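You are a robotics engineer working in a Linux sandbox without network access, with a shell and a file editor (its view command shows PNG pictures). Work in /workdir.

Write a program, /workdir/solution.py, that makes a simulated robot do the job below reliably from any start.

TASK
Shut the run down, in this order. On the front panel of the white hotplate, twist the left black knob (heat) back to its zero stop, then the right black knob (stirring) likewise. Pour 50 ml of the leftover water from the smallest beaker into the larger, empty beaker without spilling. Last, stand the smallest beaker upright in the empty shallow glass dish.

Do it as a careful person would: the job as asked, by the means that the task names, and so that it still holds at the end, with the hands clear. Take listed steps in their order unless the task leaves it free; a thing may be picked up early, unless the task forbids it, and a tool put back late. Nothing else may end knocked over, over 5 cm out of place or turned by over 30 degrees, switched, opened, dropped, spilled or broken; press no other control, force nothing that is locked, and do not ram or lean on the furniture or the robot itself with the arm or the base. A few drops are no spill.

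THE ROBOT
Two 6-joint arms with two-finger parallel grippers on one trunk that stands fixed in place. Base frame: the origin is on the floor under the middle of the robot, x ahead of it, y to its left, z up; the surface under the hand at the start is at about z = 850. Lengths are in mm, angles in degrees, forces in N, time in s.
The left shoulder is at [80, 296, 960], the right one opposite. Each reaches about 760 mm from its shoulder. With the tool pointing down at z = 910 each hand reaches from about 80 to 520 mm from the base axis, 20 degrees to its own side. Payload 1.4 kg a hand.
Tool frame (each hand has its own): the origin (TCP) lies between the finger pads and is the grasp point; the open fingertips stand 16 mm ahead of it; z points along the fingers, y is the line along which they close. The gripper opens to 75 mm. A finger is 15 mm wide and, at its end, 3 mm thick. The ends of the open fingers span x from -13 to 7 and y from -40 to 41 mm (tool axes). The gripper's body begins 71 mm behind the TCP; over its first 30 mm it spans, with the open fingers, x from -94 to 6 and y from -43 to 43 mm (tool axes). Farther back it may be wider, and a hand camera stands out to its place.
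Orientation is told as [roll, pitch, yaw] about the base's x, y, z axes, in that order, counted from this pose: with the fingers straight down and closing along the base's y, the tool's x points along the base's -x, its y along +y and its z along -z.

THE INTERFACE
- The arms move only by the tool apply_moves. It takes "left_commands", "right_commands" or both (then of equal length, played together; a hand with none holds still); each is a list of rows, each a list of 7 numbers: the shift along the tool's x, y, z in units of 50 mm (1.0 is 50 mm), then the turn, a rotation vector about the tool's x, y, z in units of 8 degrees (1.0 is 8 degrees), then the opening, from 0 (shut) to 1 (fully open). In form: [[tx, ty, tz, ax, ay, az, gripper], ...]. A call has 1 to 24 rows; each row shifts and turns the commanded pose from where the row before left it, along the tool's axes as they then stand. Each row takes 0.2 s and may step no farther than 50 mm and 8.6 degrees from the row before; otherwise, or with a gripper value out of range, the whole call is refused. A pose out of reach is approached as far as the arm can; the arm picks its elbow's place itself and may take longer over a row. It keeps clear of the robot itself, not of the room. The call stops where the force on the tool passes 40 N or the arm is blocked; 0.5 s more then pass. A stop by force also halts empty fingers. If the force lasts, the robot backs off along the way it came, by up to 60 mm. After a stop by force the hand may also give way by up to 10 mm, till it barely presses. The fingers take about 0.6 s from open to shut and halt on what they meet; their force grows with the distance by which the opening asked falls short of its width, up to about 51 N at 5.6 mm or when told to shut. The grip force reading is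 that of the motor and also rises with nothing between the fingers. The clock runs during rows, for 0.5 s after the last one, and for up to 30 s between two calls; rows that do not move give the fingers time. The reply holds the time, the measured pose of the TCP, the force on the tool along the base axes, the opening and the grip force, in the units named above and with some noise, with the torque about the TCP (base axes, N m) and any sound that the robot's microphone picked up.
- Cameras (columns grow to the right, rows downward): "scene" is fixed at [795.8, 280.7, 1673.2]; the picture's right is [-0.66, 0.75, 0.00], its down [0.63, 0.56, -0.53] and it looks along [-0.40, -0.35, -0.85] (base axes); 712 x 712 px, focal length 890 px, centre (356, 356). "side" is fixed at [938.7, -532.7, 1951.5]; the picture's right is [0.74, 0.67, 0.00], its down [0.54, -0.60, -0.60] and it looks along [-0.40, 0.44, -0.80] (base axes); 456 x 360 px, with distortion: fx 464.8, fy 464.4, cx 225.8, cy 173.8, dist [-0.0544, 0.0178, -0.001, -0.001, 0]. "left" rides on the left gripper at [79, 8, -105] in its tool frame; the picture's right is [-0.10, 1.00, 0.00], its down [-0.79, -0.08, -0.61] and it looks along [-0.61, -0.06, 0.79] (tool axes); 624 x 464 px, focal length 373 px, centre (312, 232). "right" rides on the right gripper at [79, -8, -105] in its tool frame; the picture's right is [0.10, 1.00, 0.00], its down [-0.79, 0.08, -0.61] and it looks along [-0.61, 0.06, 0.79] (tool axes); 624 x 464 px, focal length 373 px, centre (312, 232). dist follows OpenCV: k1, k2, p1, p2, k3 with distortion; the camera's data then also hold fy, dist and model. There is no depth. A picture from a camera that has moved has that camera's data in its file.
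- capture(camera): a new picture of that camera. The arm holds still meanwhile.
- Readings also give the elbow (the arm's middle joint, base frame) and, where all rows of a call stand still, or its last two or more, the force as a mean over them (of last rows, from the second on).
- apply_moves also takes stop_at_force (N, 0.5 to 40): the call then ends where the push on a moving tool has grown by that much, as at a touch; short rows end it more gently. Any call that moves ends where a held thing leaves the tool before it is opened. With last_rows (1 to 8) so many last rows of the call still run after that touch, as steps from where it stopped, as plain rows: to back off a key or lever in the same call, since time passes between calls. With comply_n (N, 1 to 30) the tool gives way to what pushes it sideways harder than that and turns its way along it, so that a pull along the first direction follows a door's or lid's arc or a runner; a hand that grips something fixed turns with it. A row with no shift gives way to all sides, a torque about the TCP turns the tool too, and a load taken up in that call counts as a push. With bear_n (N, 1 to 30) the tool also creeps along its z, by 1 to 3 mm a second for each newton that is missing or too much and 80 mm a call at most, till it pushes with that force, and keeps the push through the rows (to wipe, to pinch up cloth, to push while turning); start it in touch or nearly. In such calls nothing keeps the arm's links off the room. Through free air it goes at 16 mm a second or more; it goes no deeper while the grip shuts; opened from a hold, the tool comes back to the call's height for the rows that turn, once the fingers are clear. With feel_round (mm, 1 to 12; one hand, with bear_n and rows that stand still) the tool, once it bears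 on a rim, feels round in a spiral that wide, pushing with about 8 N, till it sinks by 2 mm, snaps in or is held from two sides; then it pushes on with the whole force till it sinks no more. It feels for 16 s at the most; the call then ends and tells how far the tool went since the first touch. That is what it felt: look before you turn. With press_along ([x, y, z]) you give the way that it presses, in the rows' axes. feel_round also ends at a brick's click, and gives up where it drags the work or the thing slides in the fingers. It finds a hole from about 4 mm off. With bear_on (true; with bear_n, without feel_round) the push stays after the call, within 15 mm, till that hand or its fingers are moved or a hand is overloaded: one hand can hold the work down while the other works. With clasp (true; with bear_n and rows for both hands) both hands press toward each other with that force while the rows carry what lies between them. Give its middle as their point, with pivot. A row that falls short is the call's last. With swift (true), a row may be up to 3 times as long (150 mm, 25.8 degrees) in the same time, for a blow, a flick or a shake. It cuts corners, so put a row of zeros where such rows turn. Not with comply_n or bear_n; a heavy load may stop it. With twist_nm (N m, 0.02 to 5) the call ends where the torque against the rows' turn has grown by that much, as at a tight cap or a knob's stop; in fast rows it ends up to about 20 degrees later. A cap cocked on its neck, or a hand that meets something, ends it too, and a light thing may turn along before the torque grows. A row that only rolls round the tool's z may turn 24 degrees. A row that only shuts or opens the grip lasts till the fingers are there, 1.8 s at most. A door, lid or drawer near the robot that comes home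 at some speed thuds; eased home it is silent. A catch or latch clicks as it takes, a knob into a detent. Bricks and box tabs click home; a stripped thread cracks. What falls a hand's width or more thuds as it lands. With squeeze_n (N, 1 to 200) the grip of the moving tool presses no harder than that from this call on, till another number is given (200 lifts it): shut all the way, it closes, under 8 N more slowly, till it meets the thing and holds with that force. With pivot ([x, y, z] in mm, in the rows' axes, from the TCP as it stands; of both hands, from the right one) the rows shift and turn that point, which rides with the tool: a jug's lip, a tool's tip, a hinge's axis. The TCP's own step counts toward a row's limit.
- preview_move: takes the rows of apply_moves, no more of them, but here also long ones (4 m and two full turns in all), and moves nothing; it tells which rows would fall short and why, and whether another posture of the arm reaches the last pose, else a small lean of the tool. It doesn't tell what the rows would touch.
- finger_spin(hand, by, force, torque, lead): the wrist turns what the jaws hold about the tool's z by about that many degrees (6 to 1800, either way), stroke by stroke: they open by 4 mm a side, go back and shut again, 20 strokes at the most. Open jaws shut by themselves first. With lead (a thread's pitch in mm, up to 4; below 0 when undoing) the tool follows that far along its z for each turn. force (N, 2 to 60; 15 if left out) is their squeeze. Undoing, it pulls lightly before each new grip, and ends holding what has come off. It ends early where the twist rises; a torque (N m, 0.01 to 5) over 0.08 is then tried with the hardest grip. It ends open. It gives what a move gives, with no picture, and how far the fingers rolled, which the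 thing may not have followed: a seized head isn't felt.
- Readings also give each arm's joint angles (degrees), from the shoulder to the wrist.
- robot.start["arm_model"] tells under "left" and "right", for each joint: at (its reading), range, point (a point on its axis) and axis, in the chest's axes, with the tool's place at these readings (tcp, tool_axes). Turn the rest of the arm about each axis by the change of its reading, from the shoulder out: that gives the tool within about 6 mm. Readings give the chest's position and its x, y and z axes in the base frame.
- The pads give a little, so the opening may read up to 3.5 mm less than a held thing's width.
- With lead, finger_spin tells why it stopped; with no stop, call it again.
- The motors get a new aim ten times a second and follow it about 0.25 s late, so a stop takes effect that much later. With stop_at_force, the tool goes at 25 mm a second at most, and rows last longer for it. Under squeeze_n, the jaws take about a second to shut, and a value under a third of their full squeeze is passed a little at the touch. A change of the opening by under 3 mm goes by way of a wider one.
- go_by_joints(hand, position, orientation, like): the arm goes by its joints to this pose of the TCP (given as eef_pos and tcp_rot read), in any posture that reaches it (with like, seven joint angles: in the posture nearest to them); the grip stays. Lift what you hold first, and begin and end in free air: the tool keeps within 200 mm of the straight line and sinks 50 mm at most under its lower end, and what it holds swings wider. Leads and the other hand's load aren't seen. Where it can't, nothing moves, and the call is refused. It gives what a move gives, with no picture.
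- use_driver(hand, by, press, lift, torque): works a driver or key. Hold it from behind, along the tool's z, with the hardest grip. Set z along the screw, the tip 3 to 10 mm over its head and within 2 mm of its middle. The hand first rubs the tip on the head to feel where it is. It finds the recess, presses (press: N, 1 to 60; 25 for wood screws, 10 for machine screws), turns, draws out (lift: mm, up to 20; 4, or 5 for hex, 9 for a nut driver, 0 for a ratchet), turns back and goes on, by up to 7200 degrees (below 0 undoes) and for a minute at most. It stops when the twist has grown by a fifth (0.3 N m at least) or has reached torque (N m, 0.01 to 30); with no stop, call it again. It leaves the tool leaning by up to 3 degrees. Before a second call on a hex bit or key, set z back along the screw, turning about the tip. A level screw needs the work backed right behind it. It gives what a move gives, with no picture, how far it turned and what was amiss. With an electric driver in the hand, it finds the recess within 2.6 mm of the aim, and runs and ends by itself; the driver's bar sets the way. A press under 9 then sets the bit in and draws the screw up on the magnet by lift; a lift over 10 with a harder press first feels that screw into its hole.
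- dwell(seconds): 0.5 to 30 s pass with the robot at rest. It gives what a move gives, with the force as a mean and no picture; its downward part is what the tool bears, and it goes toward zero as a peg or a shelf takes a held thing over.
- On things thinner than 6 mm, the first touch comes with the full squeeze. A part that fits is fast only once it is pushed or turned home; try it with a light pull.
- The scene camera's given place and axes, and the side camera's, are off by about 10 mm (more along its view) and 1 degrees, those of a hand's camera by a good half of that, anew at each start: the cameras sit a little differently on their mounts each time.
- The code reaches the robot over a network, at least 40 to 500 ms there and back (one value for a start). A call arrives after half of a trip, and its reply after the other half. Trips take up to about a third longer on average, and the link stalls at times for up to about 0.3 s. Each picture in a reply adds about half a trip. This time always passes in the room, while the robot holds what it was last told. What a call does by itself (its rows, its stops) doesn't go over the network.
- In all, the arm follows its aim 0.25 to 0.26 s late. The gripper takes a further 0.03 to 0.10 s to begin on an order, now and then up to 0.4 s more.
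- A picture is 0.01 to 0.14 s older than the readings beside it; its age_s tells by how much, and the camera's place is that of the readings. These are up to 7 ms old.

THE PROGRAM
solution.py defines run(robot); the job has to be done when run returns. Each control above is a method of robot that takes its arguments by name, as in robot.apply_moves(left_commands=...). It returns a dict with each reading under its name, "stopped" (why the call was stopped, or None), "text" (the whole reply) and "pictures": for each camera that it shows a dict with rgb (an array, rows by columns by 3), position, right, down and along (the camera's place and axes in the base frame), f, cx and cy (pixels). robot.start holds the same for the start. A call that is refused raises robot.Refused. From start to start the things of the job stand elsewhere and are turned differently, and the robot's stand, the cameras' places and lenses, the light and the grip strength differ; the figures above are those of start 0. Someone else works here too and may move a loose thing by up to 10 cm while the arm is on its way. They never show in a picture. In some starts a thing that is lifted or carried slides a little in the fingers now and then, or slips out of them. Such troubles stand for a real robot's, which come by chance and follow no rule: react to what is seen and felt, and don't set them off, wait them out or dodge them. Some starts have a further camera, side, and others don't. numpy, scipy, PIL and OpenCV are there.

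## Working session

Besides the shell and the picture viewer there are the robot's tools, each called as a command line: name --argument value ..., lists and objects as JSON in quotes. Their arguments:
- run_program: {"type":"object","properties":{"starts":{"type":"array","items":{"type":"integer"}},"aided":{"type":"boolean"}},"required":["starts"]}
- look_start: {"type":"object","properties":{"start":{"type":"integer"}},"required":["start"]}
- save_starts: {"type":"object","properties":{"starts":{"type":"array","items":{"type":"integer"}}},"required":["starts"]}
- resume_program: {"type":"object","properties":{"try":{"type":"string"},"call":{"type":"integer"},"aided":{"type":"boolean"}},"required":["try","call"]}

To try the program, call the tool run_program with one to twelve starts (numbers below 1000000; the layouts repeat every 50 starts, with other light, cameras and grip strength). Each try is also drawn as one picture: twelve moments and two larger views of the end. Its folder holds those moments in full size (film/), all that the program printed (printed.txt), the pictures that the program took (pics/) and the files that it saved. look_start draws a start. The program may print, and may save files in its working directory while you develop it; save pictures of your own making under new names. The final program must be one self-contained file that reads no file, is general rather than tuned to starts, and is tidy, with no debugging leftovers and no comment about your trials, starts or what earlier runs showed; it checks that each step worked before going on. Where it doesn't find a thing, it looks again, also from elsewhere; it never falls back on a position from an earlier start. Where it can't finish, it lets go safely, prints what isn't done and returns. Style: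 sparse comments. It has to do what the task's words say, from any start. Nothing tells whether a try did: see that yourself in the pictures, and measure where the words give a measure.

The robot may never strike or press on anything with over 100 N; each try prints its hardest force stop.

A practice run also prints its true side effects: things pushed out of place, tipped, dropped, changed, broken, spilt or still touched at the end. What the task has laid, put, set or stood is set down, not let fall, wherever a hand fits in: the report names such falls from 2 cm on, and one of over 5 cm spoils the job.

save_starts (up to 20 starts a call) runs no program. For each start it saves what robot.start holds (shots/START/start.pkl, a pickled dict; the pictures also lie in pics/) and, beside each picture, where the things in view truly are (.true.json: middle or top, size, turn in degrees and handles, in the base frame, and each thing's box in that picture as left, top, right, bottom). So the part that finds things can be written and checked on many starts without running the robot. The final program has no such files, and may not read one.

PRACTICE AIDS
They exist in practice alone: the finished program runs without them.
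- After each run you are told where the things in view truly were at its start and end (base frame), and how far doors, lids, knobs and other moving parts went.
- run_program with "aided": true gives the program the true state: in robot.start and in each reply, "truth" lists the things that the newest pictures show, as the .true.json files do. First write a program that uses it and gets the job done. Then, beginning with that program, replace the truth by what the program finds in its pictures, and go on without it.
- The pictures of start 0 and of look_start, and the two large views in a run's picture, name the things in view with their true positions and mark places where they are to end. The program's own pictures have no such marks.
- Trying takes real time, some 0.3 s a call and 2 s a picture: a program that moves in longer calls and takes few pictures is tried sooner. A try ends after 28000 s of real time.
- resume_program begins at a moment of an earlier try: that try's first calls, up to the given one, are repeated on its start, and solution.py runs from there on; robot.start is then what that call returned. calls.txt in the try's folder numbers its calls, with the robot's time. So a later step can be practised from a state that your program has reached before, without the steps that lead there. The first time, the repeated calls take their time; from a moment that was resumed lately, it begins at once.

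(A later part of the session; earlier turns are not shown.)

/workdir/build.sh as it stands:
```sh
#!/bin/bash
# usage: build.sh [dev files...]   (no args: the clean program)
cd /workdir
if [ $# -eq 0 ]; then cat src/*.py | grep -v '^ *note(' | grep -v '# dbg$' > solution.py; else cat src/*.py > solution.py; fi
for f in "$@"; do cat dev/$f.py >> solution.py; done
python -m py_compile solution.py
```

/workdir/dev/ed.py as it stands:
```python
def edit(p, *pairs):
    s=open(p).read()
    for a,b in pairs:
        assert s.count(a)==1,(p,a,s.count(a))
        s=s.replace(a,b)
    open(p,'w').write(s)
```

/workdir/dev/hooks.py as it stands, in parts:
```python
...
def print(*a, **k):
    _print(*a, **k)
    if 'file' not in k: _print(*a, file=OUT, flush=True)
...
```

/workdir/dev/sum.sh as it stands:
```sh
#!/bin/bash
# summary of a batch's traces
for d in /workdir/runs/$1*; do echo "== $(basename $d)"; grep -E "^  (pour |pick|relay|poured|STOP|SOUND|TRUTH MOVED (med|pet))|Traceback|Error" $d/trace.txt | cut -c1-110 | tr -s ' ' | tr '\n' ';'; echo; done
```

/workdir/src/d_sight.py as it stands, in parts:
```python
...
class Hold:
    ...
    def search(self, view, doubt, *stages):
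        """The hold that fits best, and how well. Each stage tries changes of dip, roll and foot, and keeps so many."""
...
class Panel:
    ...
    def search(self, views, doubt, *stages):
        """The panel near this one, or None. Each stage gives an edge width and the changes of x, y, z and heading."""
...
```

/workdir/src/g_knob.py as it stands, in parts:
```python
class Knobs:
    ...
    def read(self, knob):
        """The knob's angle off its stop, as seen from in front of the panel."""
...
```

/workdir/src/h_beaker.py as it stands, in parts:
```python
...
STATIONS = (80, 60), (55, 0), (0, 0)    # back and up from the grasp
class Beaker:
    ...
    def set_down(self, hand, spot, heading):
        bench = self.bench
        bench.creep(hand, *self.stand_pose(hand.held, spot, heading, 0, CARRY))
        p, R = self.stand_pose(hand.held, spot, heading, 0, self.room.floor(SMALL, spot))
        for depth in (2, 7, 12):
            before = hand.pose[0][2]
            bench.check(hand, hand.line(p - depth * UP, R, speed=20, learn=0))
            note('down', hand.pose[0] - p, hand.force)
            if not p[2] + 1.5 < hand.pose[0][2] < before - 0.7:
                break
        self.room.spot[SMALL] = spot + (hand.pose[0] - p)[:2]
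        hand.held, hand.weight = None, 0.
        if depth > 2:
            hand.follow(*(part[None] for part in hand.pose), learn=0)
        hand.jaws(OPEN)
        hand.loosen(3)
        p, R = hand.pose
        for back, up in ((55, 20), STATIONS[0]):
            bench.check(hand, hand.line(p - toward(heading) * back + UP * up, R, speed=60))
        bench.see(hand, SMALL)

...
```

run_program --starts '[276,277,278,279,280,281,282,283,284,285,286,287]' --aided true

```text
start 276: the program ran to its end; ended at 252 s after 136 calls; force stops 0; side effects: none; picture: runs/030_start276/film.png
truly, at the start (base frame, mm): heat knob middle [664.0, 138.0, 922.0], turned to 90.0 degrees (shut 0.0, open 280.0); stirring speed knob middle [664.0, 92.0, 922.0], turned to 90.0 degrees (shut 0.0, open 280.0); small beaker middle [494.0, -144.0, 886.0], turned 115.0 degrees; medium beaker middle [586.0, -41.0, 898.0], turned -175.0 degrees; petri dish middle [444.0, 18.0, 857.0], turned -160.0 degrees; red crocodile clip middle [621.0, -521.0, 855.0], turned 0.0 degrees; purge tube connector middle [732.0, 115.0, 1019.0], turned -90.0 degrees; hotplate stirrer middle [758.0, 115.0, 1051.0], turned -90.0 degrees; paper strip middle [798.0, -368.0, 850.0], its own corners [[768.0, -96.0, 850.0], [769.0, -640.0, 850.0], [827.0, -640.0, 850.0], [826.0, -96.0, 850.0]], 100% lying open; purge tube middle [765.0, 162.0, 1036.0]; cell stand middle [800.0, 118.0, 953.0], turned -90.0 degrees; glass cell middle [811.0, 108.0, 988.0], turned -90.0 degrees; cell cap middle [798.0, 115.0, 1024.0], turned -90.0 degrees
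truly, at the end (base frame, mm): heat knob middle [664.0, 138.0, 922.0], turned to 0.1 degrees (shut 0.0, open 280.0); stirring speed knob middle [664.0, 92.0, 922.0], turned to -0.0 degrees (shut 0.0, open 280.0); small beaker middle [445.0, 15.0, 890.0], turned 142.0 degrees; medium beaker middle [586.0, -41.0, 898.0], turned -175.0 degrees; petri dish middle [445.0, 18.0, 857.0], turned -160.0 degrees; red crocodile clip middle [621.0, -521.0, 855.0], turned 0.0 degrees; purge tube connector middle [732.0, 115.0, 1019.0], turned -90.0 degrees
truly, parts that move: heat knob turns from 0 (shut) to 280 (open) degrees: 90 at the start, -0 to 90 on the way, 0.1 at the end; stirring speed knob turns from 0 (shut) to 280 (open) degrees: 90 at the start, -0 to 90 on the way, -0 at the end; boss head clamp slides from -40 (shut) to 60 (open) mm: -20 at the start, -20 to -20 on the way, -20 at the end; clamp thumb screw turns from 0 (shut) to 180 (open) degrees: 0 at the start, 0 to 0 on the way, 0 at the end
Done, with about 52 ml poured.

start 277: the program ran to its end; ended at 337 s after 212 calls; force stops 0; side effects: none; picture: runs/030_start277/film.png
truly, at the start (base frame, mm): heat knob middle [714.0, 238.0, 922.0], turned to 90.0 degrees (shut 0.0, open 280.0); stirring speed knob middle [714.0, 192.0, 922.0], turned to 90.0 degrees (shut 0.0, open 280.0); small beaker middle [631.0, 107.0, 886.0], turned 18.0 degrees; medium beaker middle [638.0, -50.0, 898.0], turned -110.0 degrees; petri dish middle [440.0, 116.0, 857.0], turned -116.0 degrees; red crocodile clip middle [671.0, -421.0, 855.0], turned 0.0 degrees; purge tube connector middle [782.0, 215.0, 1019.0], turned -90.0 degrees; hotplate stirrer middle [808.0, 215.0, 1051.0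], turned -90.0 degrees; purge tube middle [815.0, 262.0, 1036.0]
truly, at the end (base frame, mm): heat knob middle [714.0, 238.0, 922.0], turned to 0.0 degrees (shut 0.0, open 280.0); stirring speed knob middle [714.0, 192.0, 922.0], turned to -0.0 degrees (shut 0.0, open 280.0); small beaker middle [438.0, 111.0, 890.0], turned 38.0 degrees; medium beaker middle [638.0, -50.0, 898.0], turned -110.0 degrees; petri dish middle [440.0, 116.0, 857.0], turned -116.0 degrees; red crocodile clip middle [671.0, -421.0, 855.0], turned 0.0 degrees
truly, parts that move: heat knob turns from 0 (shut) to 280 (open) degrees: 90 at the start, -0 to 90 on the way, 0 at the end; stirring speed knob turns from 0 (shut) to 280 (open) degrees: 90 at the start, -0 to 90 on the way, -0 at the end; boss head clamp slides from -40 (shut) to 60 (open) mm: -20 at the start, -20 to -20 on the way, -20 at the end; clamp thumb screw turns from 0 (shut) to 180 (open) degrees: 0 at the start, 0 to 0 on the way, 0 at the end
Starting the step over: the beaker has slid in the fingers.
Done, with about 52 ml poured.

start 278: the program ran to its end; ended at 311 s after 161 calls; force stops 0; side effects: none; picture: runs/030_start278/film.png
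truly, at the start (base frame, mm): heat knob middle [664.0, 138.0, 922.0], turned to 90.0 degrees (shut 0.0, open 280.0); stirring speed knob middle [664.0, 92.0, 922.0], turned to 90.0 degrees (shut 0.0, open 280.0); small beaker middle [573.0, 80.0, 886.0], turned 39.0 degrees; medium beaker middle [513.0, -280.0, 898.0], turned 77.0 degrees; petri dish middle [461.0, -33.0, 857.0], turned 30.0 degrees; red crocodile clip middle [621.0, -521.0, 855.0], turned 0.0 degrees; purge tube connector middle [732.0, 115.0, 1019.0], turned -90.0 degrees; hotplate stirrer middle [758.0, 115.0, 1051.0], turned -90.0 degrees; purge tube middle [765.0, 162.0, 1036.0]; cell stand middle [800.0, 118.0, 953.0], turned -90.0 degrees; vent tube connector middle [798.0, 152.0, 1004.0], turned -90.0 degrees; vent tube middle [802.0, 198.0, 1028.0]; glass cell middle [811.0, 108.0, 988.0], turned -90.0 degrees; cell cap middle [798.0, 115.0, 1024.0], turned -90.0 degrees
truly, at the end (base frame, mm): heat knob middle [664.0, 138.0, 922.0], turned to 0.0 degrees (shut 0.0, open 280.0); stirring speed knob middle [664.0, 92.0, 922.0], turned to -0.0 degrees (shut 0.0, open 280.0); small beaker middle [460.0, -33.0, 890.0], turned 61.0 degrees; medium beaker middle [513.0, -280.0, 898.0], turned 77.0 degrees; petri dish middle [461.0, -33.0, 857.0], turned 30.0 degrees; red crocodile clip middle [621.0, -521.0, 855.0], turned 0.0 degrees; purge tube connector middle [732.0, 115.0, 1019.0], turned -90.0 degrees
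truly, parts that move: heat knob turns from 0 (shut) to 280 (open) degrees: 90 at the start, -0 to 90 on the way, 0 at the end; stirring speed knob turns from 0 (shut) to 280 (open) degrees: 90 at the start, -0 to 90 on the way, -0 at the end; boss head clamp slides from -40 (shut) to 60 (open) mm: -20 at the start, -20 to -20 on the way, -20 at the end; clamp thumb screw turns from 0 (shut) to 180 (open) degrees: 0 at the start, 0 to 0 on the way, 0 at the end
Done, with about 51 ml poured.

start 279: the program ran to its end; ended at 264 s after 158 calls; force stops 0; side effects: none; picture: runs/030_start279/film.png
truly, at the start (base frame, mm): heat knob middle [714.0, 188.0, 922.0], turned to 90.0 degrees (shut 0.0, open 280.0); stirring speed knob middle [714.0, 142.0, 922.0], turned to 90.0 degrees (shut 0.0, open 280.0); small beaker middle [640.0, 16.0, 886.0], turned -14.0 degrees; medium beaker middle [565.0, -127.0, 898.0], turned -174.0 degrees; petri dish middle [565.0, 190.0, 857.0], turned -74.0 degrees; red crocodile clip middle [671.0, -471.0, 855.0], turned 0.0 degrees; purge tube connector middle [782.0, 165.0, 1019.0], turned -90.0 degrees; hotplate stirrer middle [808.0, 165.0, 1051.0], turned -90.0 degrees
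truly, at the end (base frame, mm): heat knob middle [714.0, 188.0, 922.0], turned to 0.0 degrees (shut 0.0, open 280.0); stirring speed knob middle [714.0, 142.0, 922.0], turned to -0.0 degrees (shut 0.0, open 280.0); small beaker middle [565.0, 191.0, 890.0], turned 21.0 degrees; medium beaker middle [565.0, -127.0, 898.0], turned -174.0 degrees; petri dish middle [565.0, 190.0, 857.0], turned -74.0 degrees; red crocodile clip middle [671.0, -471.0, 855.0], turned 0.0 degrees
truly, parts that move: heat knob turns from 0 (shut) to 280 (open) degrees: 90 at the start, -0 to 90 on the way, 0 at the end; stirring speed knob turns from 0 (shut) to 280 (open) degrees: 90 at the start, -0 to 90 on the way, -0 at the end; boss head clamp slides from -40 (shut) to 60 (open) mm: -20 at the start, -20 to -20 on the way, -20 at the end; clamp thumb screw turns from 0 (shut) to 180 (open) degrees: 0 at the start, 0 to 0 on the way, 0 at the end
Done, with about 50 ml poured.

start 280: the program ran to its end; ended at 372 s after 197 calls; force stops 0; side effects: none; picture: runs/030_start280/film.png
truly, at the start (base frame, mm): heat knob middle [664.0, 138.0, 922.0], turned to 90.0 degrees (shut 0.0, open 280.0); stirring speed knob middle [664.0, 92.0, 922.0], turned to 90.0 degrees (shut 0.0, open 280.0); small beaker middle [481.0, -50.0, 886.0], turned 86.0 degrees; medium beaker middle [512.0, -187.0, 898.0], turned -11.0 degrees; petri dish middle [578.0, 89.0, 857.0], turned -175.0 degrees; red crocodile clip middle [621.0, -521.0, 855.0], turned 0.0 degrees; purge tube connector middle [732.0, 115.0, 1019.0], turned -90.0 degrees; hotplate stirrer middle [758.0, 115.0, 1051.0], turned -90.0 degrees; paper strip middle [798.0, -368.0, 850.0], its own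 corners [[768.0, -96.0, 850.0], [769.0, -640.0, 850.0], [827.0, -640.0, 850.0], [826.0, -96.0, 850.0]], 100% lying open; purge tube middle [765.0, 162.0, 1036.0]; cell stand middle [800.0, 118.0, 953.0], turned -90.0 degrees; vent tube connector middle [798.0, 152.0, 1004.0], turned -90.0 degrees; glass cell middle [811.0, 108.0, 988.0], turned -90.0 degrees; vent tube middle [802.0, 198.0, 1028.0]; cell cap middle [798.0, 115.0, 1024.0], turned -90.0 degrees
truly, at the end (base frame, mm): heat knob middle [664.0, 138.0, 922.0], turned to 0.0 degrees (shut 0.0, open 280.0); stirring speed knob middle [664.0, 92.0, 922.0], turned to -0.0 degrees (shut 0.0, open 280.0); small beaker middle [582.0, 93.0, 890.0], turned 90.0 degrees; medium beaker middle [512.0, -187.0, 898.0], turned -11.0 degrees; petri dish middle [580.0, 91.0, 857.0], turned -175.0 degrees; purge tube connector middle [732.0, 115.0, 1019.0], turned -90.0 degrees; purge tube middle [765.0, 162.0, 1036.0]
truly, parts that move: heat knob turns from 0 (shut) to 280 (open) degrees: 90 at the start, -0 to 90 on the way, 0 at the end; stirring speed knob turns from 0 (shut) to 280 (open) degrees: 90 at the start, -0 to 90 on the way, -0 at the end; boss head clamp slides from -40 (shut) to 60 (open) mm: -20 at the start, -20 to -20 on the way, -20 at the end; clamp thumb screw turns from 0 (shut) to 180 (open) degrees: 0 at the start, 0 to 0 on the way, 0 at the end
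Starting the step over: the beaker has slid in the fingers.
Starting the step over: the beaker has slid in the fingers.
Done, with about 50 ml poured.

start 281: the program ran to its end; ended at 277 s after 153 calls; force stops 0; side effects: none; picture: runs/030_start281/film.png
truly, at the start (base frame, mm): heat knob middle [664.0, 188.0, 922.0], turned to 90.0 degrees (shut 0.0, open 280.0); stirring speed knob middle [664.0, 142.0, 922.0], turned to 90.0 degrees (shut 0.0, open 280.0); small beaker middle [462.0, 0.0, 886.0], turned 90.0 degrees; medium beaker middle [556.0, -139.0, 898.0], turned -72.0 degrees; petri dish middle [466.0, 126.0, 857.0], turned 94.0 degrees; red crocodile clip middle [621.0, -471.0, 855.0], turned 0.0 degrees; purge tube connector middle [732.0, 165.0, 1019.0], turned -90.0 degrees; hotplate stirrer middle [758.0, 165.0, 1051.0], turned -90.0 degrees; paper strip middle [798.0, -318.0, 850.0], its own corners [[768.0, -46.0, 850.0], [769.0, -590.0, 850.0], [827.0, -590.0, 850.0], [826.0, -46.0, 850.0]], 100% lying open; purge tube middle [765.0, 212.0, 1036.0]; cell stand middle [800.0, 168.0, 953.0], turned -90.0 degrees; vent tube middle [802.0, 248.0, 1028.0]; glass cell middle [811.0, 158.0, 988.0], turned -90.0 degrees; cell cap middle [798.0, 165.0, 1024.0], turned -90.0 degrees
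truly, at the end (base frame, mm): heat knob middle [664.0, 188.0, 922.0], turned to 0.0 degrees (shut 0.0, open 280.0); stirring speed knob middle [664.0, 142.0, 922.0], turned to -0.0 degrees (shut 0.0, open 280.0); small beaker middle [457.0, 121.0, 890.0], turned 107.0 degrees; medium beaker middle [556.0, -139.0, 898.0], turned -72.0 degrees; petri dish middle [457.0, 126.0, 857.0], turned 102.0 degrees; red crocodile clip middle [621.0, -471.0, 855.0], turned 0.0 degrees; purge tube connector middle [732.0, 165.0, 1019.0], turned -90.0 degrees; purge tube middle [765.0, 212.0, 1036.0]
truly, parts that move: heat knob turns from 0 (shut) to 280 (open) degrees: 90 at the start, -0 to 90 on the way, 0 at the end; stirring speed knob turns from 0 (shut) to 280 (open) degrees: 90 at the start, -0 to 90 on the way, -0 at the end; boss head clamp slides from -40 (shut) to 60 (open) mm: -20 at the start, -20 to -20 on the way, -20 at the end; clamp thumb screw turns from 0 (shut) to 180 (open) degrees: 0 at the start, 0 to 0 on the way, 0 at the end
Done, with about 51 ml poured.

start 282: the program ran to its end; ended at 383 s after 190 calls; force stops 0; side effects: none; picture: runs/030_start282/film.png
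truly, at the start (base frame, mm): heat knob middle [714.0, 188.0, 922.0], turned to 90.0 degrees (shut 0.0, open 280.0); stirring speed knob middle [714.0, 142.0, 922.0], turned to 90.0 degrees (shut 0.0, open 280.0); small beaker middle [603.0, 24.0, 886.0], turned 3.0 degrees; medium beaker middle [598.0, -247.0, 898.0], turned 153.0 degrees; petri dish middle [439.0, 201.0, 857.0], turned 170.0 degrees; red crocodile clip middle [671.0, -471.0, 855.0], turned 0.0 degrees; purge tube connector middle [782.0, 165.0, 1019.0], turned -90.0 degrees; hotplate stirrer middle [808.0, 165.0, 1051.0], turned -90.0 degrees
truly, at the end (base frame, mm): heat knob middle [714.0, 188.0, 922.0], turned to 0.0 degrees (shut 0.0, open 280.0); stirring speed knob middle [714.0, 142.0, 922.0], turned to 0.1 degrees (shut 0.0, open 280.0); small beaker middle [441.0, 201.0, 890.0], turned 56.0 degrees; medium beaker middle [598.0, -247.0, 898.0], turned 153.0 degrees; petri dish middle [441.0, 203.0, 857.0], turned 169.0 degrees; red crocodile clip middle [671.0, -471.0, 855.0], turned 0.0 degrees
truly, parts that move: heat knob turns from 0 (shut) to 280 (open) degrees: 90 at the start, -0 to 90 on the way, 0 at the end; stirring speed knob turns from 0 (shut) to 280 (open) degrees: 90 at the start, -0 to 90 on the way, 0.1 at the end; boss head clamp slides from -40 (shut) to 60 (open) mm: -20 at the start, -20 to -20 on the way, -20 at the end; clamp thumb screw turns from 0 (shut) to 180 (open) degrees: 0 at the start, 0 to 0 on the way, 0 at the end
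Done, with about 50 ml poured.

start 283: the program ran to its end; ended at 340 s after 191 calls; force stops 0; side effects: none; picture: runs/030_start283/film.png
truly, at the start (base frame, mm): heat knob middle [714.0, 188.0, 922.0], turned to 90.0 degrees (shut 0.0, open 280.0); stirring speed knob middle [714.0, 142.0, 922.0], turned to 90.0 degrees (shut 0.0, open 280.0); small beaker middle [566.0, 114.0, 886.0], turned -86.0 degrees; medium beaker middle [556.0, -144.0, 898.0], turned 106.0 degrees; petri dish middle [519.0, -9.0, 857.0], turned 118.0 degrees; red crocodile clip middle [671.0, -471.0, 855.0], turned 0.0 degrees; purge tube connector middle [782.0, 165.0, 1019.0], turned -90.0 degrees; hotplate stirrer middle [808.0, 165.0, 1051.0], turned -90.0 degrees
truly, at the end (base frame, mm): heat knob middle [714.0, 188.0, 922.0], turned to 0.0 degrees (shut 0.0, open 280.0); stirring speed knob middle [714.0, 142.0, 922.0], turned to -0.0 degrees (shut 0.0, open 280.0); small beaker middle [523.0, -6.0, 890.0], turned -93.0 degrees; medium beaker middle [556.0, -144.0, 898.0], turned 106.0 degrees; petri dish middle [521.0, -7.0, 857.0], turned 118.0 degrees; red crocodile clip middle [671.0, -471.0, 855.0], turned 0.0 degrees
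truly, parts that move: heat knob turns from 0 (shut) to 280 (open) degrees: 90 at the start, -0 to 90 on the way, 0 at the end; stirring speed knob turns from 0 (shut) to 280 (open) degrees: 90 at the start, -0 to 90 on the way, -0 at the end; boss head clamp slides from -40 (shut) to 60 (open) mm: -20 at the start, -20 to -20 on the way, -20 at the end; clamp thumb screw turns from 0 (shut) to 180 (open) degrees: 0 at the start, 0 to 0 on the way, 0 at the end
Done, with about 48 ml poured.

start 284: the program ran to its end; ended at 319 s after 166 calls; force stops 0; side effects: none; picture: runs/030_start284/film.png
truly, at the start (base frame, mm): heat knob middle [664.0, 188.0, 922.0], turned to 90.0 degrees (shut 0.0, open 280.0); stirring speed knob middle [664.0, 142.0, 922.0], turned to 90.0 degrees (shut 0.0, open 280.0); small beaker middle [552.0, -20.0, 886.0], turned 78.0 degrees; medium beaker middle [489.0, -129.0, 898.0], turned -162.0 degrees; petri dish middle [446.0, 12.0, 857.0], turned -61.0 degrees; purge tube connector middle [732.0, 165.0, 1019.0], turned -90.0 degrees; hotplate stirrer middle [758.0, 165.0, 1051.0], turned -90.0 degrees; paper strip middle [798.0, -318.0, 850.0], its own corners [[768.0, -46.0, 850.0], [769.0, -590.0, 850.0], [827.0, -590.0, 850.0], [826.0, -46.0, 850.0]], 100% lying open; purge tube middle [765.0, 212.0, 1036.0]; cell stand middle [800.0, 168.0, 953.0], turned -90.0 degrees; vent tube middle [802.0, 248.0, 1028.0]; glass cell middle [811.0, 158.0, 988.0], turned -90.0 degrees; cell cap middle [798.0, 165.0, 1024.0], turned -90.0 degrees
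truly, at the end (base frame, mm): heat knob middle [664.0, 188.0, 922.0], turned to 0.0 degrees (shut 0.0, open 280.0); stirring speed knob middle [664.0, 142.0, 922.0], turned to 0.1 degrees (shut 0.0, open 280.0); small beaker middle [444.0, 9.0, 890.0], turned 141.0 degrees; medium beaker middle [489.0, -129.0, 898.0], turned -162.0 degrees; petri dish middle [446.0, 13.0, 857.0], turned -61.0 degrees; purge tube connector middle [732.0, 165.0, 1019.0], turned -90.0 degrees
truly, parts that move: heat knob turns from 0 (shut) to 280 (open) degrees: 90 at the start, -0 to 90 on the way, 0 at the end; stirring speed knob turns from 0 (shut) to 280 (open) degrees: 90 at the start, -0 to 90 on the way, 0.1 at the end; boss head clamp slides from -40 (shut) to 60 (open) mm: -20 at the start, -20 to -20 on the way, -20 at the end; clamp thumb screw turns from 0 (shut) to 180 (open) degrees: 0 at the start, 0 to 0 on the way, 0 at the end
Starting the step over: the beaker has slid in the fingers.
Done, with about 50 ml poured.

start 285: the program ran to its end; ended at 322 s after 170 calls; force stops 0; side effects: none; picture: runs/030_start285/film.png
truly, at the start (base frame, mm): heat knob middle [714.0, 188.0, 922.0], turned to 90.0 degrees (shut 0.0, open 280.0); stirring speed knob middle [714.0, 142.0, 922.0], turned to 90.0 degrees (shut 0.0, open 280.0); small beaker middle [631.0, -36.0, 886.0], turned -49.0 degrees; medium beaker middle [535.0, -99.0, 898.0], turned -104.0 degrees; petri dish middle [589.0, 225.0, 857.0], turned -120.0 degrees; red crocodile clip middle [671.0, -471.0, 855.0], turned 0.0 degrees; purge tube connector middle [782.0, 165.0, 1019.0], turned -90.0 degrees; hotplate stirrer middle [808.0, 165.0, 1051.0], turned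 -90.0 degrees
truly, at the end (base frame, mm): heat knob middle [714.0, 188.0, 922.0], turned to 0.0 degrees (shut 0.0, open 280.0); stirring speed knob middle [714.0, 142.0, 922.0], turned to 1.0 degrees (shut 0.0, open 280.0); small beaker middle [589.0, 224.0, 890.0], turned -6.0 degrees; medium beaker middle [535.0, -99.0, 898.0], turned -104.0 degrees; petri dish middle [589.0, 225.0, 857.0], turned -120.0 degrees; red crocodile clip middle [671.0, -471.0, 855.0], turned 0.0 degrees
truly, parts that move: heat knob turns from 0 (shut) to 280 (open) degrees: 90 at the start, -0 to 90 on the way, 0 at the end; stirring speed knob turns from 0 (shut) to 280 (open) degrees: 90 at the start, -0 to 90.1 on the way, 1 at the end; boss head clamp slides from -40 (shut) to 60 (open) mm: -20 at the start, -20 to -20 on the way, -20 at the end; clamp thumb screw turns from 0 (shut) to 180 (open) degrees: 0 at the start, 0 to 0 on the way, 0 at the end
  STOP left 89 stopped in row 8 (left hand): the held thing left the tool; the commanded pose is now the measured one [] [638.7 -39.2 949.5] [0.5 0.  0.2]
Starting the step over: the beaker slipped out of the fingers.
Done, with about 53 ml poured.

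start 286: the program ran to its end; ended at 236 s after 140 calls; force stops 0; side effects: none; picture: runs/030_start286/film.png
truly, at the start (base frame, mm): heat knob middle [664.0, 138.0, 922.0], turned to 90.0 degrees (shut 0.0, open 280.0); stirring speed knob middle [664.0, 92.0, 922.0], turned to 90.0 degrees (shut 0.0, open 280.0); small beaker middle [579.0, 67.0, 886.0], turned -117.0 degrees; medium beaker middle [486.0, -186.0, 898.0], turned -124.0 degrees; petri dish middle [460.0, 54.0, 857.0], turned -14.0 degrees; red crocodile clip middle [621.0, -521.0, 855.0], turned 0.0 degrees; purge tube connector middle [732.0, 115.0, 1019.0], turned -90.0 degrees; hotplate stirrer middle [758.0, 115.0, 1051.0], turned -90.0 degrees; paper strip middle [798.0, -368.0, 850.0], its own corners [[768.0, -96.0, 850.0], [769.0, -640.0, 850.0], [827.0, -640.0, 850.0], [826.0, -96.0, 850.0]], 100% lying open; purge tube middle [765.0, 162.0, 1036.0]; cell stand middle [800.0, 118.0, 953.0], turned -90.0 degrees; vent tube connector middle [798.0, 152.0, 1004.0], turned -90.0 degrees; vent tube middle [802.0, 198.0, 1028.0]; glass cell middle [811.0, 108.0, 988.0], turned -90.0 degrees; cell cap middle [798.0, 115.0, 1024.0], turned -90.0 degrees
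truly, at the end (base frame, mm): heat knob middle [664.0, 138.0, 922.0], turned to 0.0 degrees (shut 0.0, open 280.0); stirring speed knob middle [664.0, 92.0, 922.0], turned to -0.0 degrees (shut 0.0, open 280.0); small beaker middle [460.0, 52.0, 890.0], turned -108.0 degrees; medium beaker middle [486.0, -186.0, 898.0], turned -124.0 degrees; petri dish middle [460.0, 54.0, 857.0], turned -14.0 degrees; purge tube connector middle [732.0, 115.0, 1019.0], turned -90.0 degrees; red crocodile clip middle [621.0, -521.0, 855.0], turned 0.0 degrees; purge tube middle [765.0, 162.0, 1036.0]
truly, parts that move: heat knob turns from 0 (shut) to 280 (open) degrees: 90 at the start, -0 to 90 on the way, 0 at the end; stirring speed knob turns from 0 (shut) to 280 (open) degrees: 90 at the start, -0 to 90 on the way, -0 at the end; boss head clamp slides from -40 (shut) to 60 (open) mm: -20 at the start, -20 to -20 on the way, -20 at the end; clamp thumb screw turns from 0 (shut) to 180 (open) degrees: 0 at the start, 0 to 0 on the way, 0 at the end
Done, with about 50 ml poured.

start 287: the program ran to its end; ended at 249 s after 164 calls; force stops 0; side effects: none; picture: runs/030_start287/film.png
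truly, at the start (base frame, mm): heat knob middle [664.0, 138.0, 922.0], turned to 90.0 degrees (shut 0.0, open 280.0); stirring speed knob middle [664.0, 92.0, 922.0], turned to 90.0 degrees (shut 0.0, open 280.0); small beaker middle [583.0, 73.0, 886.0], turned 13.0 degrees; medium beaker middle [518.0, -237.0, 898.0], turned -46.0 degrees; petri dish middle [414.0, 18.0, 857.0], turned -61.0 degrees; red crocodile clip middle [621.0, -521.0, 855.0], turned 0.0 degrees; purge tube connector middle [732.0, 115.0, 1019.0], turned -90.0 degrees; hotplate stirrer middle [758.0, 115.0, 1051.0], turned -90.0 degrees; purge tube middle [765.0, 162.0, 1036.0]; cell stand middle [800.0, 118.0, 953.0], turned -90.0 degrees; glass cell middle [811.0, 108.0, 988.0], turned -90.0 degrees; vent tube middle [802.0, 198.0, 1028.0]; cell cap middle [798.0, 115.0, 1024.0], turned -90.0 degrees
truly, at the end (base frame, mm): heat knob middle [664.0, 138.0, 922.0], turned to 0.2 degrees (shut 0.0, open 280.0); stirring speed knob middle [664.0, 92.0, 922.0], turned to 0.2 degrees (shut 0.0, open 280.0); small beaker middle [416.0, 12.0, 890.0], turned 9.0 degrees; medium beaker middle [518.0, -237.0, 898.0], turned -46.0 degrees; petri dish middle [414.0, 18.0, 857.0], turned -61.0 degrees; purge tube connector middle [732.0, 115.0, 1019.0], turned -90.0 degrees; red crocodile clip middle [621.0, -521.0, 855.0], turned 0.0 degrees
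truly, parts that move: heat knob turns from 0 (shut) to 280 (open) degrees: 90 at the start, -0 to 90.1 on the way, 0.2 at the end; stirring speed knob turns from 0 (shut) to 280 (open) degrees: 90 at the start, -0 to 90 on the way, 0.2 at the end; boss head clamp slides from -40 (shut) to 60 (open) mm: -20 at the start, -20 to -20 on the way, -20 at the end; clamp thumb screw turns from 0 (shut) to 180 (open) degrees: 0 at the start, 0 to 0 on the way, 0 at the end
Done, with about 49 ml poured.
```

```bash
cd /workdir && dev/sum.sh 030 | grep -A1 -E "start28[1235]" | cut -c1-420; echo; grep -n -B6 -A3 "STOP" runs/030_start285/trace.txt | cut -c1-190 | grep -v "watch"; grep -nE "survey small|level|poured|closed" runs/030_start285/trace.txt | cut -c1-150; echo; tail -32 runs/030_start281/trace.txt | grep -vE "watch|scene" | cut -c1-200 | sed -E 's/qerr.*way \[[^]]*\]//'
```

```text
== 030_start281
 pick 135.15 right Hold(41.0,0,[ 6. 0. -40.]) 36.64; pour right 47.72 45; poured 33.14 2.93; poured 50.51 3.09; TRUTH MOVED petri dish [468.0, 128.0, 857.0] [457.0, 126.0, 857.0] call 149;
== 030_start282
 pick 126.73 right Hold(41.0,0,[ 6. 0. -40.]) 31.26; pour right -24.64 -45; poured 31.76 2.20; poured 49.79 2.20;
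== 030_start283
 pick 124.70 right Hold(41.0,0,[ 6. 0. -40.]) 39.35; pour right 47.63 45; poured 29.19 0.97; poured 47.72 -0.56;
--
== 030_start285
 pick 104.96 left Hold(32.0,0,[ 6. 0. -47.]) -55.39; STOP left 89 stopped in row 8 (left hand): the held thing left the tool; the commanded pose is now the measu; pick 105.67 left Hold(32.0,0,[ 6. 0. -47.]) -55.40; pour left -19.86 63; poured 28.33 0.60; poured 52.70 2.14;

170-[36] c87 t163 look left sure True score 31 jump [-0.3  0.4 -0. ] [0.2 0.1 0.3] tcp [634.7 -37.2 897.8]
171-  track larger beaker [ 540.  -102.5] c 0.41 seen 0.30 err [ 5.  -3.5] 
172-  track small beaker [636.5 -40.5] c 0.52 seen 1.00 err [ 5.5 -4.5] TARGET
173-      c88 t165.4 left rows 6 p [634.8 -37.6 897.8] qerr [-0.1  0.1  0.1 -0.  -0.3 -0.1] bias [ 0.   0.1  0.6 -0.5 -0.1  0.2] way [ 1  1 -1  1  1  1] F [-4.2  1.6 -0.2] w 52.8
174-  closed 52.80
175-  TRUTH MOVED small beaker [631.0, -36.0, 886.0] [635.0, -39.0, 886.0] call 89
176:  STOP left 89 stopped in row 8 (left hand): the held thing left the tool; the commanded pose is now the measured one [] [638.7 -39.2 949.5] [0.5 0.  0.2]
177-      c89 t168.5 left rows 8 p [638.7 -39.2 949.5] qerr [0. 0. 0. 0. 0. 0.] bias [ 0.   0.1  0.6 -0.5 -0.1  0.2] way [ 1 -1 -1  1  1  1] F [0.5 0.  0.2] w 0.0
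178-Starting the step over: the beaker slipped out of the fingers.
179-      c90 t170.5 left rows 6 p [ 637.1  -39.5 1002.2] qerr [-0.1  1.3 -2.3  1.4 -0.1 -0.1] bias [ 0.   0.1  0.6 -0.5 -0.1  0.2] way [ 1 -1 -1  1  1  1] F [ 0.   0.  -0.3] w 0.0
20:  survey small beaker [636.5 -37.5] c 0.63 seen 3.43 err [ 5.5 -1.5] 
139:  survey small beaker [636. -38.] c 0.64 seen 3.19 err [ 5. -2.] 
174:  closed 52.80
192:  survey small beaker [640.  -40.5] c 0.66 seen 3.04 err [ 5.  -1.5] 
230:  closed 52.80
258:  level [(69.0, 0.63), (99.8, 0.13), (86.0, -0.04), (57.0, -0.27)]
274:  level [(40.7, 0.87), (34.2, 0.3)]
275:  poured 28.33 0.60
291:  level [(16.3, 0.81), (22.5, 0.35)]
292:  poured 52.70 2.14
335:Done, with about 53 ml poured.

  hold Hold(41.7,0,[  6.4   0.  -36. ]) 0.43 centre [405.   58.3 945.4] tilt 0.59 err [-3.  -2.7  0.4] true tilt 1
  track dish [461. 121.] c 0.56 seen 0.74 err [-5. -5.] TARGET
      c139 t253.3 right rows 8 p [455.3 116.3 962.3]  F [-2.2 -2.8 -0.5] w 51.3
      c141 t255.4 right rows 4 p [457.5 116.6 929.1]  F [0.8 0.8 1.9] w 51.3
[55] c142 t255 look right sure True score 63 jump [-1.   0.7 -0.7] [-0.1 -0.1  0.3] tcp [456.  117.7 928.4]
  hold Hold(41.7,0,[  6.4   0.5 -36. ]) 0.41 centre [460.  122.7 927.9] tilt 0.40 err [-3.  -2.3 -0.1] true tilt 0
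  track dish [460. 119.] c 0.49 seen 0.50 err [-6. -7.] TARGET
      c144 t257.9 right rows 3 p [456.3 115.3 926.4]  F [ 2.3  2.9 -0.2] w 51.3
      c145 t261.1 right rows 12 p [456.1 113.4 891.7]  F [ 0.4 -0.2  2.1] w 51.3
  down [ 0.2 -0.6  1.7] [ 0.4 -0.2  2.1]
      c146 t262.9 right rows 5 p [456.3 115.3 890. ]  F [-0.5 -0.1  1.9] w 51.3
  down [ 0.3  1.4 -0. ] [-0.5 -0.1  1.9]
      c147 t263.9 right rows 1 p [456.7 116.  889.5]  F [-2.4 -3.7  1.8] w 51.3
      c148 t265.6 right rows 3 p [455.  114.4 885.6]  F [-1.3 -0.7  1.7] w 74.9
  TRUTH MOVED petri dish [468.0, 128.0, 857.0] [457.0, 126.0, 857.0] call 149
      c149 t267.8 right rows 7 p [413.4  70.4 892.6]  F [ 4.5  4.8 -1.3] w 74.9
      c150 t269.9 right rows 7 p [398.6  54.  936.7]  F [ 2.6  3.4 -0.5] w 74.9
[57] c151 t270 look right sure True score 97 jump [-0.2  0.4 -0.1] [ 0.  -0.1 -0.3] tcp [398.9  54.  936.8]
  track dish [451.5 121.5] c 0.39 seen 1.00 err [-5.5 -4.5] 
  track small beaker [453.3 118.4] c 0.46 seen 1.00 err [-3.7 -2.6] TARGET
Done, with about 51 ml poured.
      c152 t272.6 right rows 6 p [399.6  53.8 993.3]  F [-1.8 -2.3 -3.5] w 74.9
      c153 t276.6 right rows 15 p [ 317.5 -299.2 1066.1]  F [ 0.7  1.9 -2.2] w 74.9
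```

```bash
cd /workdir && grep -E "^ +c14[5-9]|^ +c150" runs/030_start281/trace.txt | cut -c1-200; python - <<'E'
import glob,re,numpy as np
np.set_printoptions(precision=1,suppress=True,linewidth=200)
for f in sorted(glob.glob('runs/030*/trace.txt')+glob.glob('runs/027*/trace.txt')):
    T=[l for l in open(f).read().split('\n')]
    last=max(i for i,l in enumerate(T) if l.startswith('  down'))
    M=[l for l in T[last-1:] if re.match(r' +c\d+ t',l)]
    z=[float(re.search(r'p \[(.*?)\]',l)[1].split()[2])-850 for l in M]; w=[float(l.split()[-1]) for l in M]
    k=next(i for i,x in enumerate(w) if x>70)
    H=[l for l in T[:last] if l.startswith('  hold')][-1]
    print(f[5:17],re.search(r'Hold\(.*?\)',H)[0].replace('  ',' ').ljust(36),'down %.1f open %.1f back %.1f (want +20: %+.1f)'%(z[0],z[k],z[k+1],z[k+1]-z[k]), 'n',sum(l.startswith('  down') for l in T[last-6:last+1]))
E
```

```text
      c145 t261.1 right rows 12 p [456.1 113.4 891.7] qerr [ 0.1  0.6 -0.4  0.2  0.2 -0.2] bias [-0.   0.7  0.5  0.4  0.   0.1] way [-1  1  1 -1 -1 -1] F [ 0.4 -0.2  2.1] w 51.3
      c146 t262.9 right rows 5 p [456.3 115.3 890. ] qerr [-0.1  0.8 -0.3  0.5 -0.   0. ] bias [-0.   0.7  0.5  0.4  0.   0.1] way [ 1  1  1 -1  1 -1] F [-0.5 -0.1  1.9] w 51.3
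      c147 t263.9 right rows 1 p [456.7 116.  889.5] qerr [ 0.  -0.  -0.2  0.6  0.1  0. ] bias [-0.   0.7  0.5  0.4  0.   0.1] way [ 1  1  1 -1  1 -1] F [-2.4 -3.7  1.8] w 51.3
      c148 t265.6 right rows 3 p [455.  114.4 885.6] qerr [-0.  -0.1 -0.9  0.9 -0.  -0. ] bias [-0.   0.7  0.5  0.4  0.   0.1] way [ 1  1  1 -1  1 -1] F [-1.3 -0.7  1.7] w 74.9
      c149 t267.8 right rows 7 p [413.4  70.4 892.6] qerr [-0.1 -0.9 -0.5 -0.5 -0.2  0. ] bias [-0.   0.7  0.5  0.4  0.   0.1] way [ 1 -1  1 -1  1 -1] F [ 4.5  4.8 -1.3] w 74.9
      c150 t269.9 right rows 7 p [398.6  54.  936.7] qerr [ 0.2 -0.8 -0.2 -0.4  0.3  0.3] bias [-0.1  0.3  0.3  0.2 -0.1  0.1] way [-1 -1  1  1 -1 -1] F [ 2.6  3.4 -0.5] w 74.9
027_start206 Hold(41.2,0,[ 9.4  0. -40.4])        down 44.4 open 45.5 back 54.6 (want +20: +9.1) n 1
027_start238 Hold(41.1,0,[ 5.5  0. -38.9])        down 43.3 open 42.9 back 50.5 (want +20: +7.6) n 1
027_start251 Hold(41.1,0,[ 4.8 -0.5 -40.5])       down 44.1 open 44.9 back 50.7 (want +20: +5.8) n 1
027_start252 Hold(40.9,0,[ 3.6  0. -41.9])        down 44.9 open 45.0 back 45.7 (want +20: +0.7) n 1
027_start253 Hold(36.1,0,[ 5.8  0.5 -39.4])       down 44.7 open 40.0 back 47.2 (want +20: +7.2) n 2
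027_start254 Hold(41.1,0,[ 7.3  0. -40.6])        down 44.3 open 45.4 back 56.9 (want +20: +11.5) n 1
027_start256 Hold(41.0,0,[ 3.1  0. -40.6])        down 45.0 open 45.9 back 52.0 (want +20: +6.1) n 1
027_start257 Hold(35.9,0,[ 4.2  0.5 -40.9])       down 44.3 open 36.4 back 39.7 (want +20: +3.3) n 2
027_start258 Hold(39.9,1,[ 3.8 -0.1 -45.2])       down 48.6 open 48.4 back 58.8 (want +20: +10.4) n 1
027_start259 Hold(41.1,0,[ 5.6  0. -39.7])        down 43.6 open 44.0 back 51.6 (want +20: +7.6) n 1
027_start260 Hold(31.8,0,[ 6.7  0. -46.9])        down 51.3 open 50.4 back 52.0 (want +20: +1.6) n 2
027_start70/ Hold(31.9,0,[ 4.2  0.5 -43.2])       down 47.4 open 49.3 back 49.6 (want +20: +0.3) n 1
030_start276 Hold(40.8,0,[ -0.5  3. -40.1])       down 44.4 open 44.8 back 51.7 (want +20: +6.9) n 1
030_start277 Hold(31.9,0,[ 6.4  0. -46. ])        down 50.4 open 50.5 back 57.7 (want +20: +7.2) n 1
030_start278 Hold(35.7,0,[ 4.3 -1. -42.1])        down 46.3 open 46.2 back 57.9 (want +20: +11.7) n 1
030_start279 Hold(32.0,0,[ 3.6  1. -47.4])        down 49.2 open 47.6 back 54.6 (want +20: +7.0) n 1
030_start280 Hold(41.0,0,[ 3.1  0. -38.8])        down 41.4 open 39.8 back 48.4 (want +20: +8.6) n 3
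030_start281 Hold(41.7,0,[ 6.4  0.5 -36. ])       down 40.0 open 35.6 back 42.6 (want +20: +7.0) n 2
030_start282 Hold(40.5,0,[ 1.5  1. -39.2])        down 43.0 open 42.0 back 46.2 (want +20: +4.2) n 1
030_start283 Hold(41.0,0,[ -0.3 -0.5 -38.7])      down 44.8 open 43.9 back 56.8 (want +20: +12.9) n 3
030_start284 Hold(41.4,0,[ 1.6  2. -38.3])        down 43.1 open 43.1 back 54.0 (want +20: +10.9) n 1
030_start285 Hold(32.0,0,[ 0.  -2. -44.6])        down 49.3 open 49.7 back 56.0 (want +20: +6.3) n 1
030_start286 Hold(40.7,0,[ 1.9  0. -41.2])        down 45.7 open 45.5 back 54.2 (want +20: +8.7) n 1
030_start287 Hold(40.9,0,[ 5.4  1. -39. ])        down 43.9 open 44.0 back 57.5 (want +20: +13.5) n 1
```

```bash
cd /workdir && python - <<'E'
exec(open('dev/ed.py').read())
edit('src/h_beaker.py',("for back, up in ((55, 20), STATIONS[0]):","for back, up in ((0, 30), STATIONS[0]):"))
E
./build.sh hooks && echo ok
```

```text
ok
```

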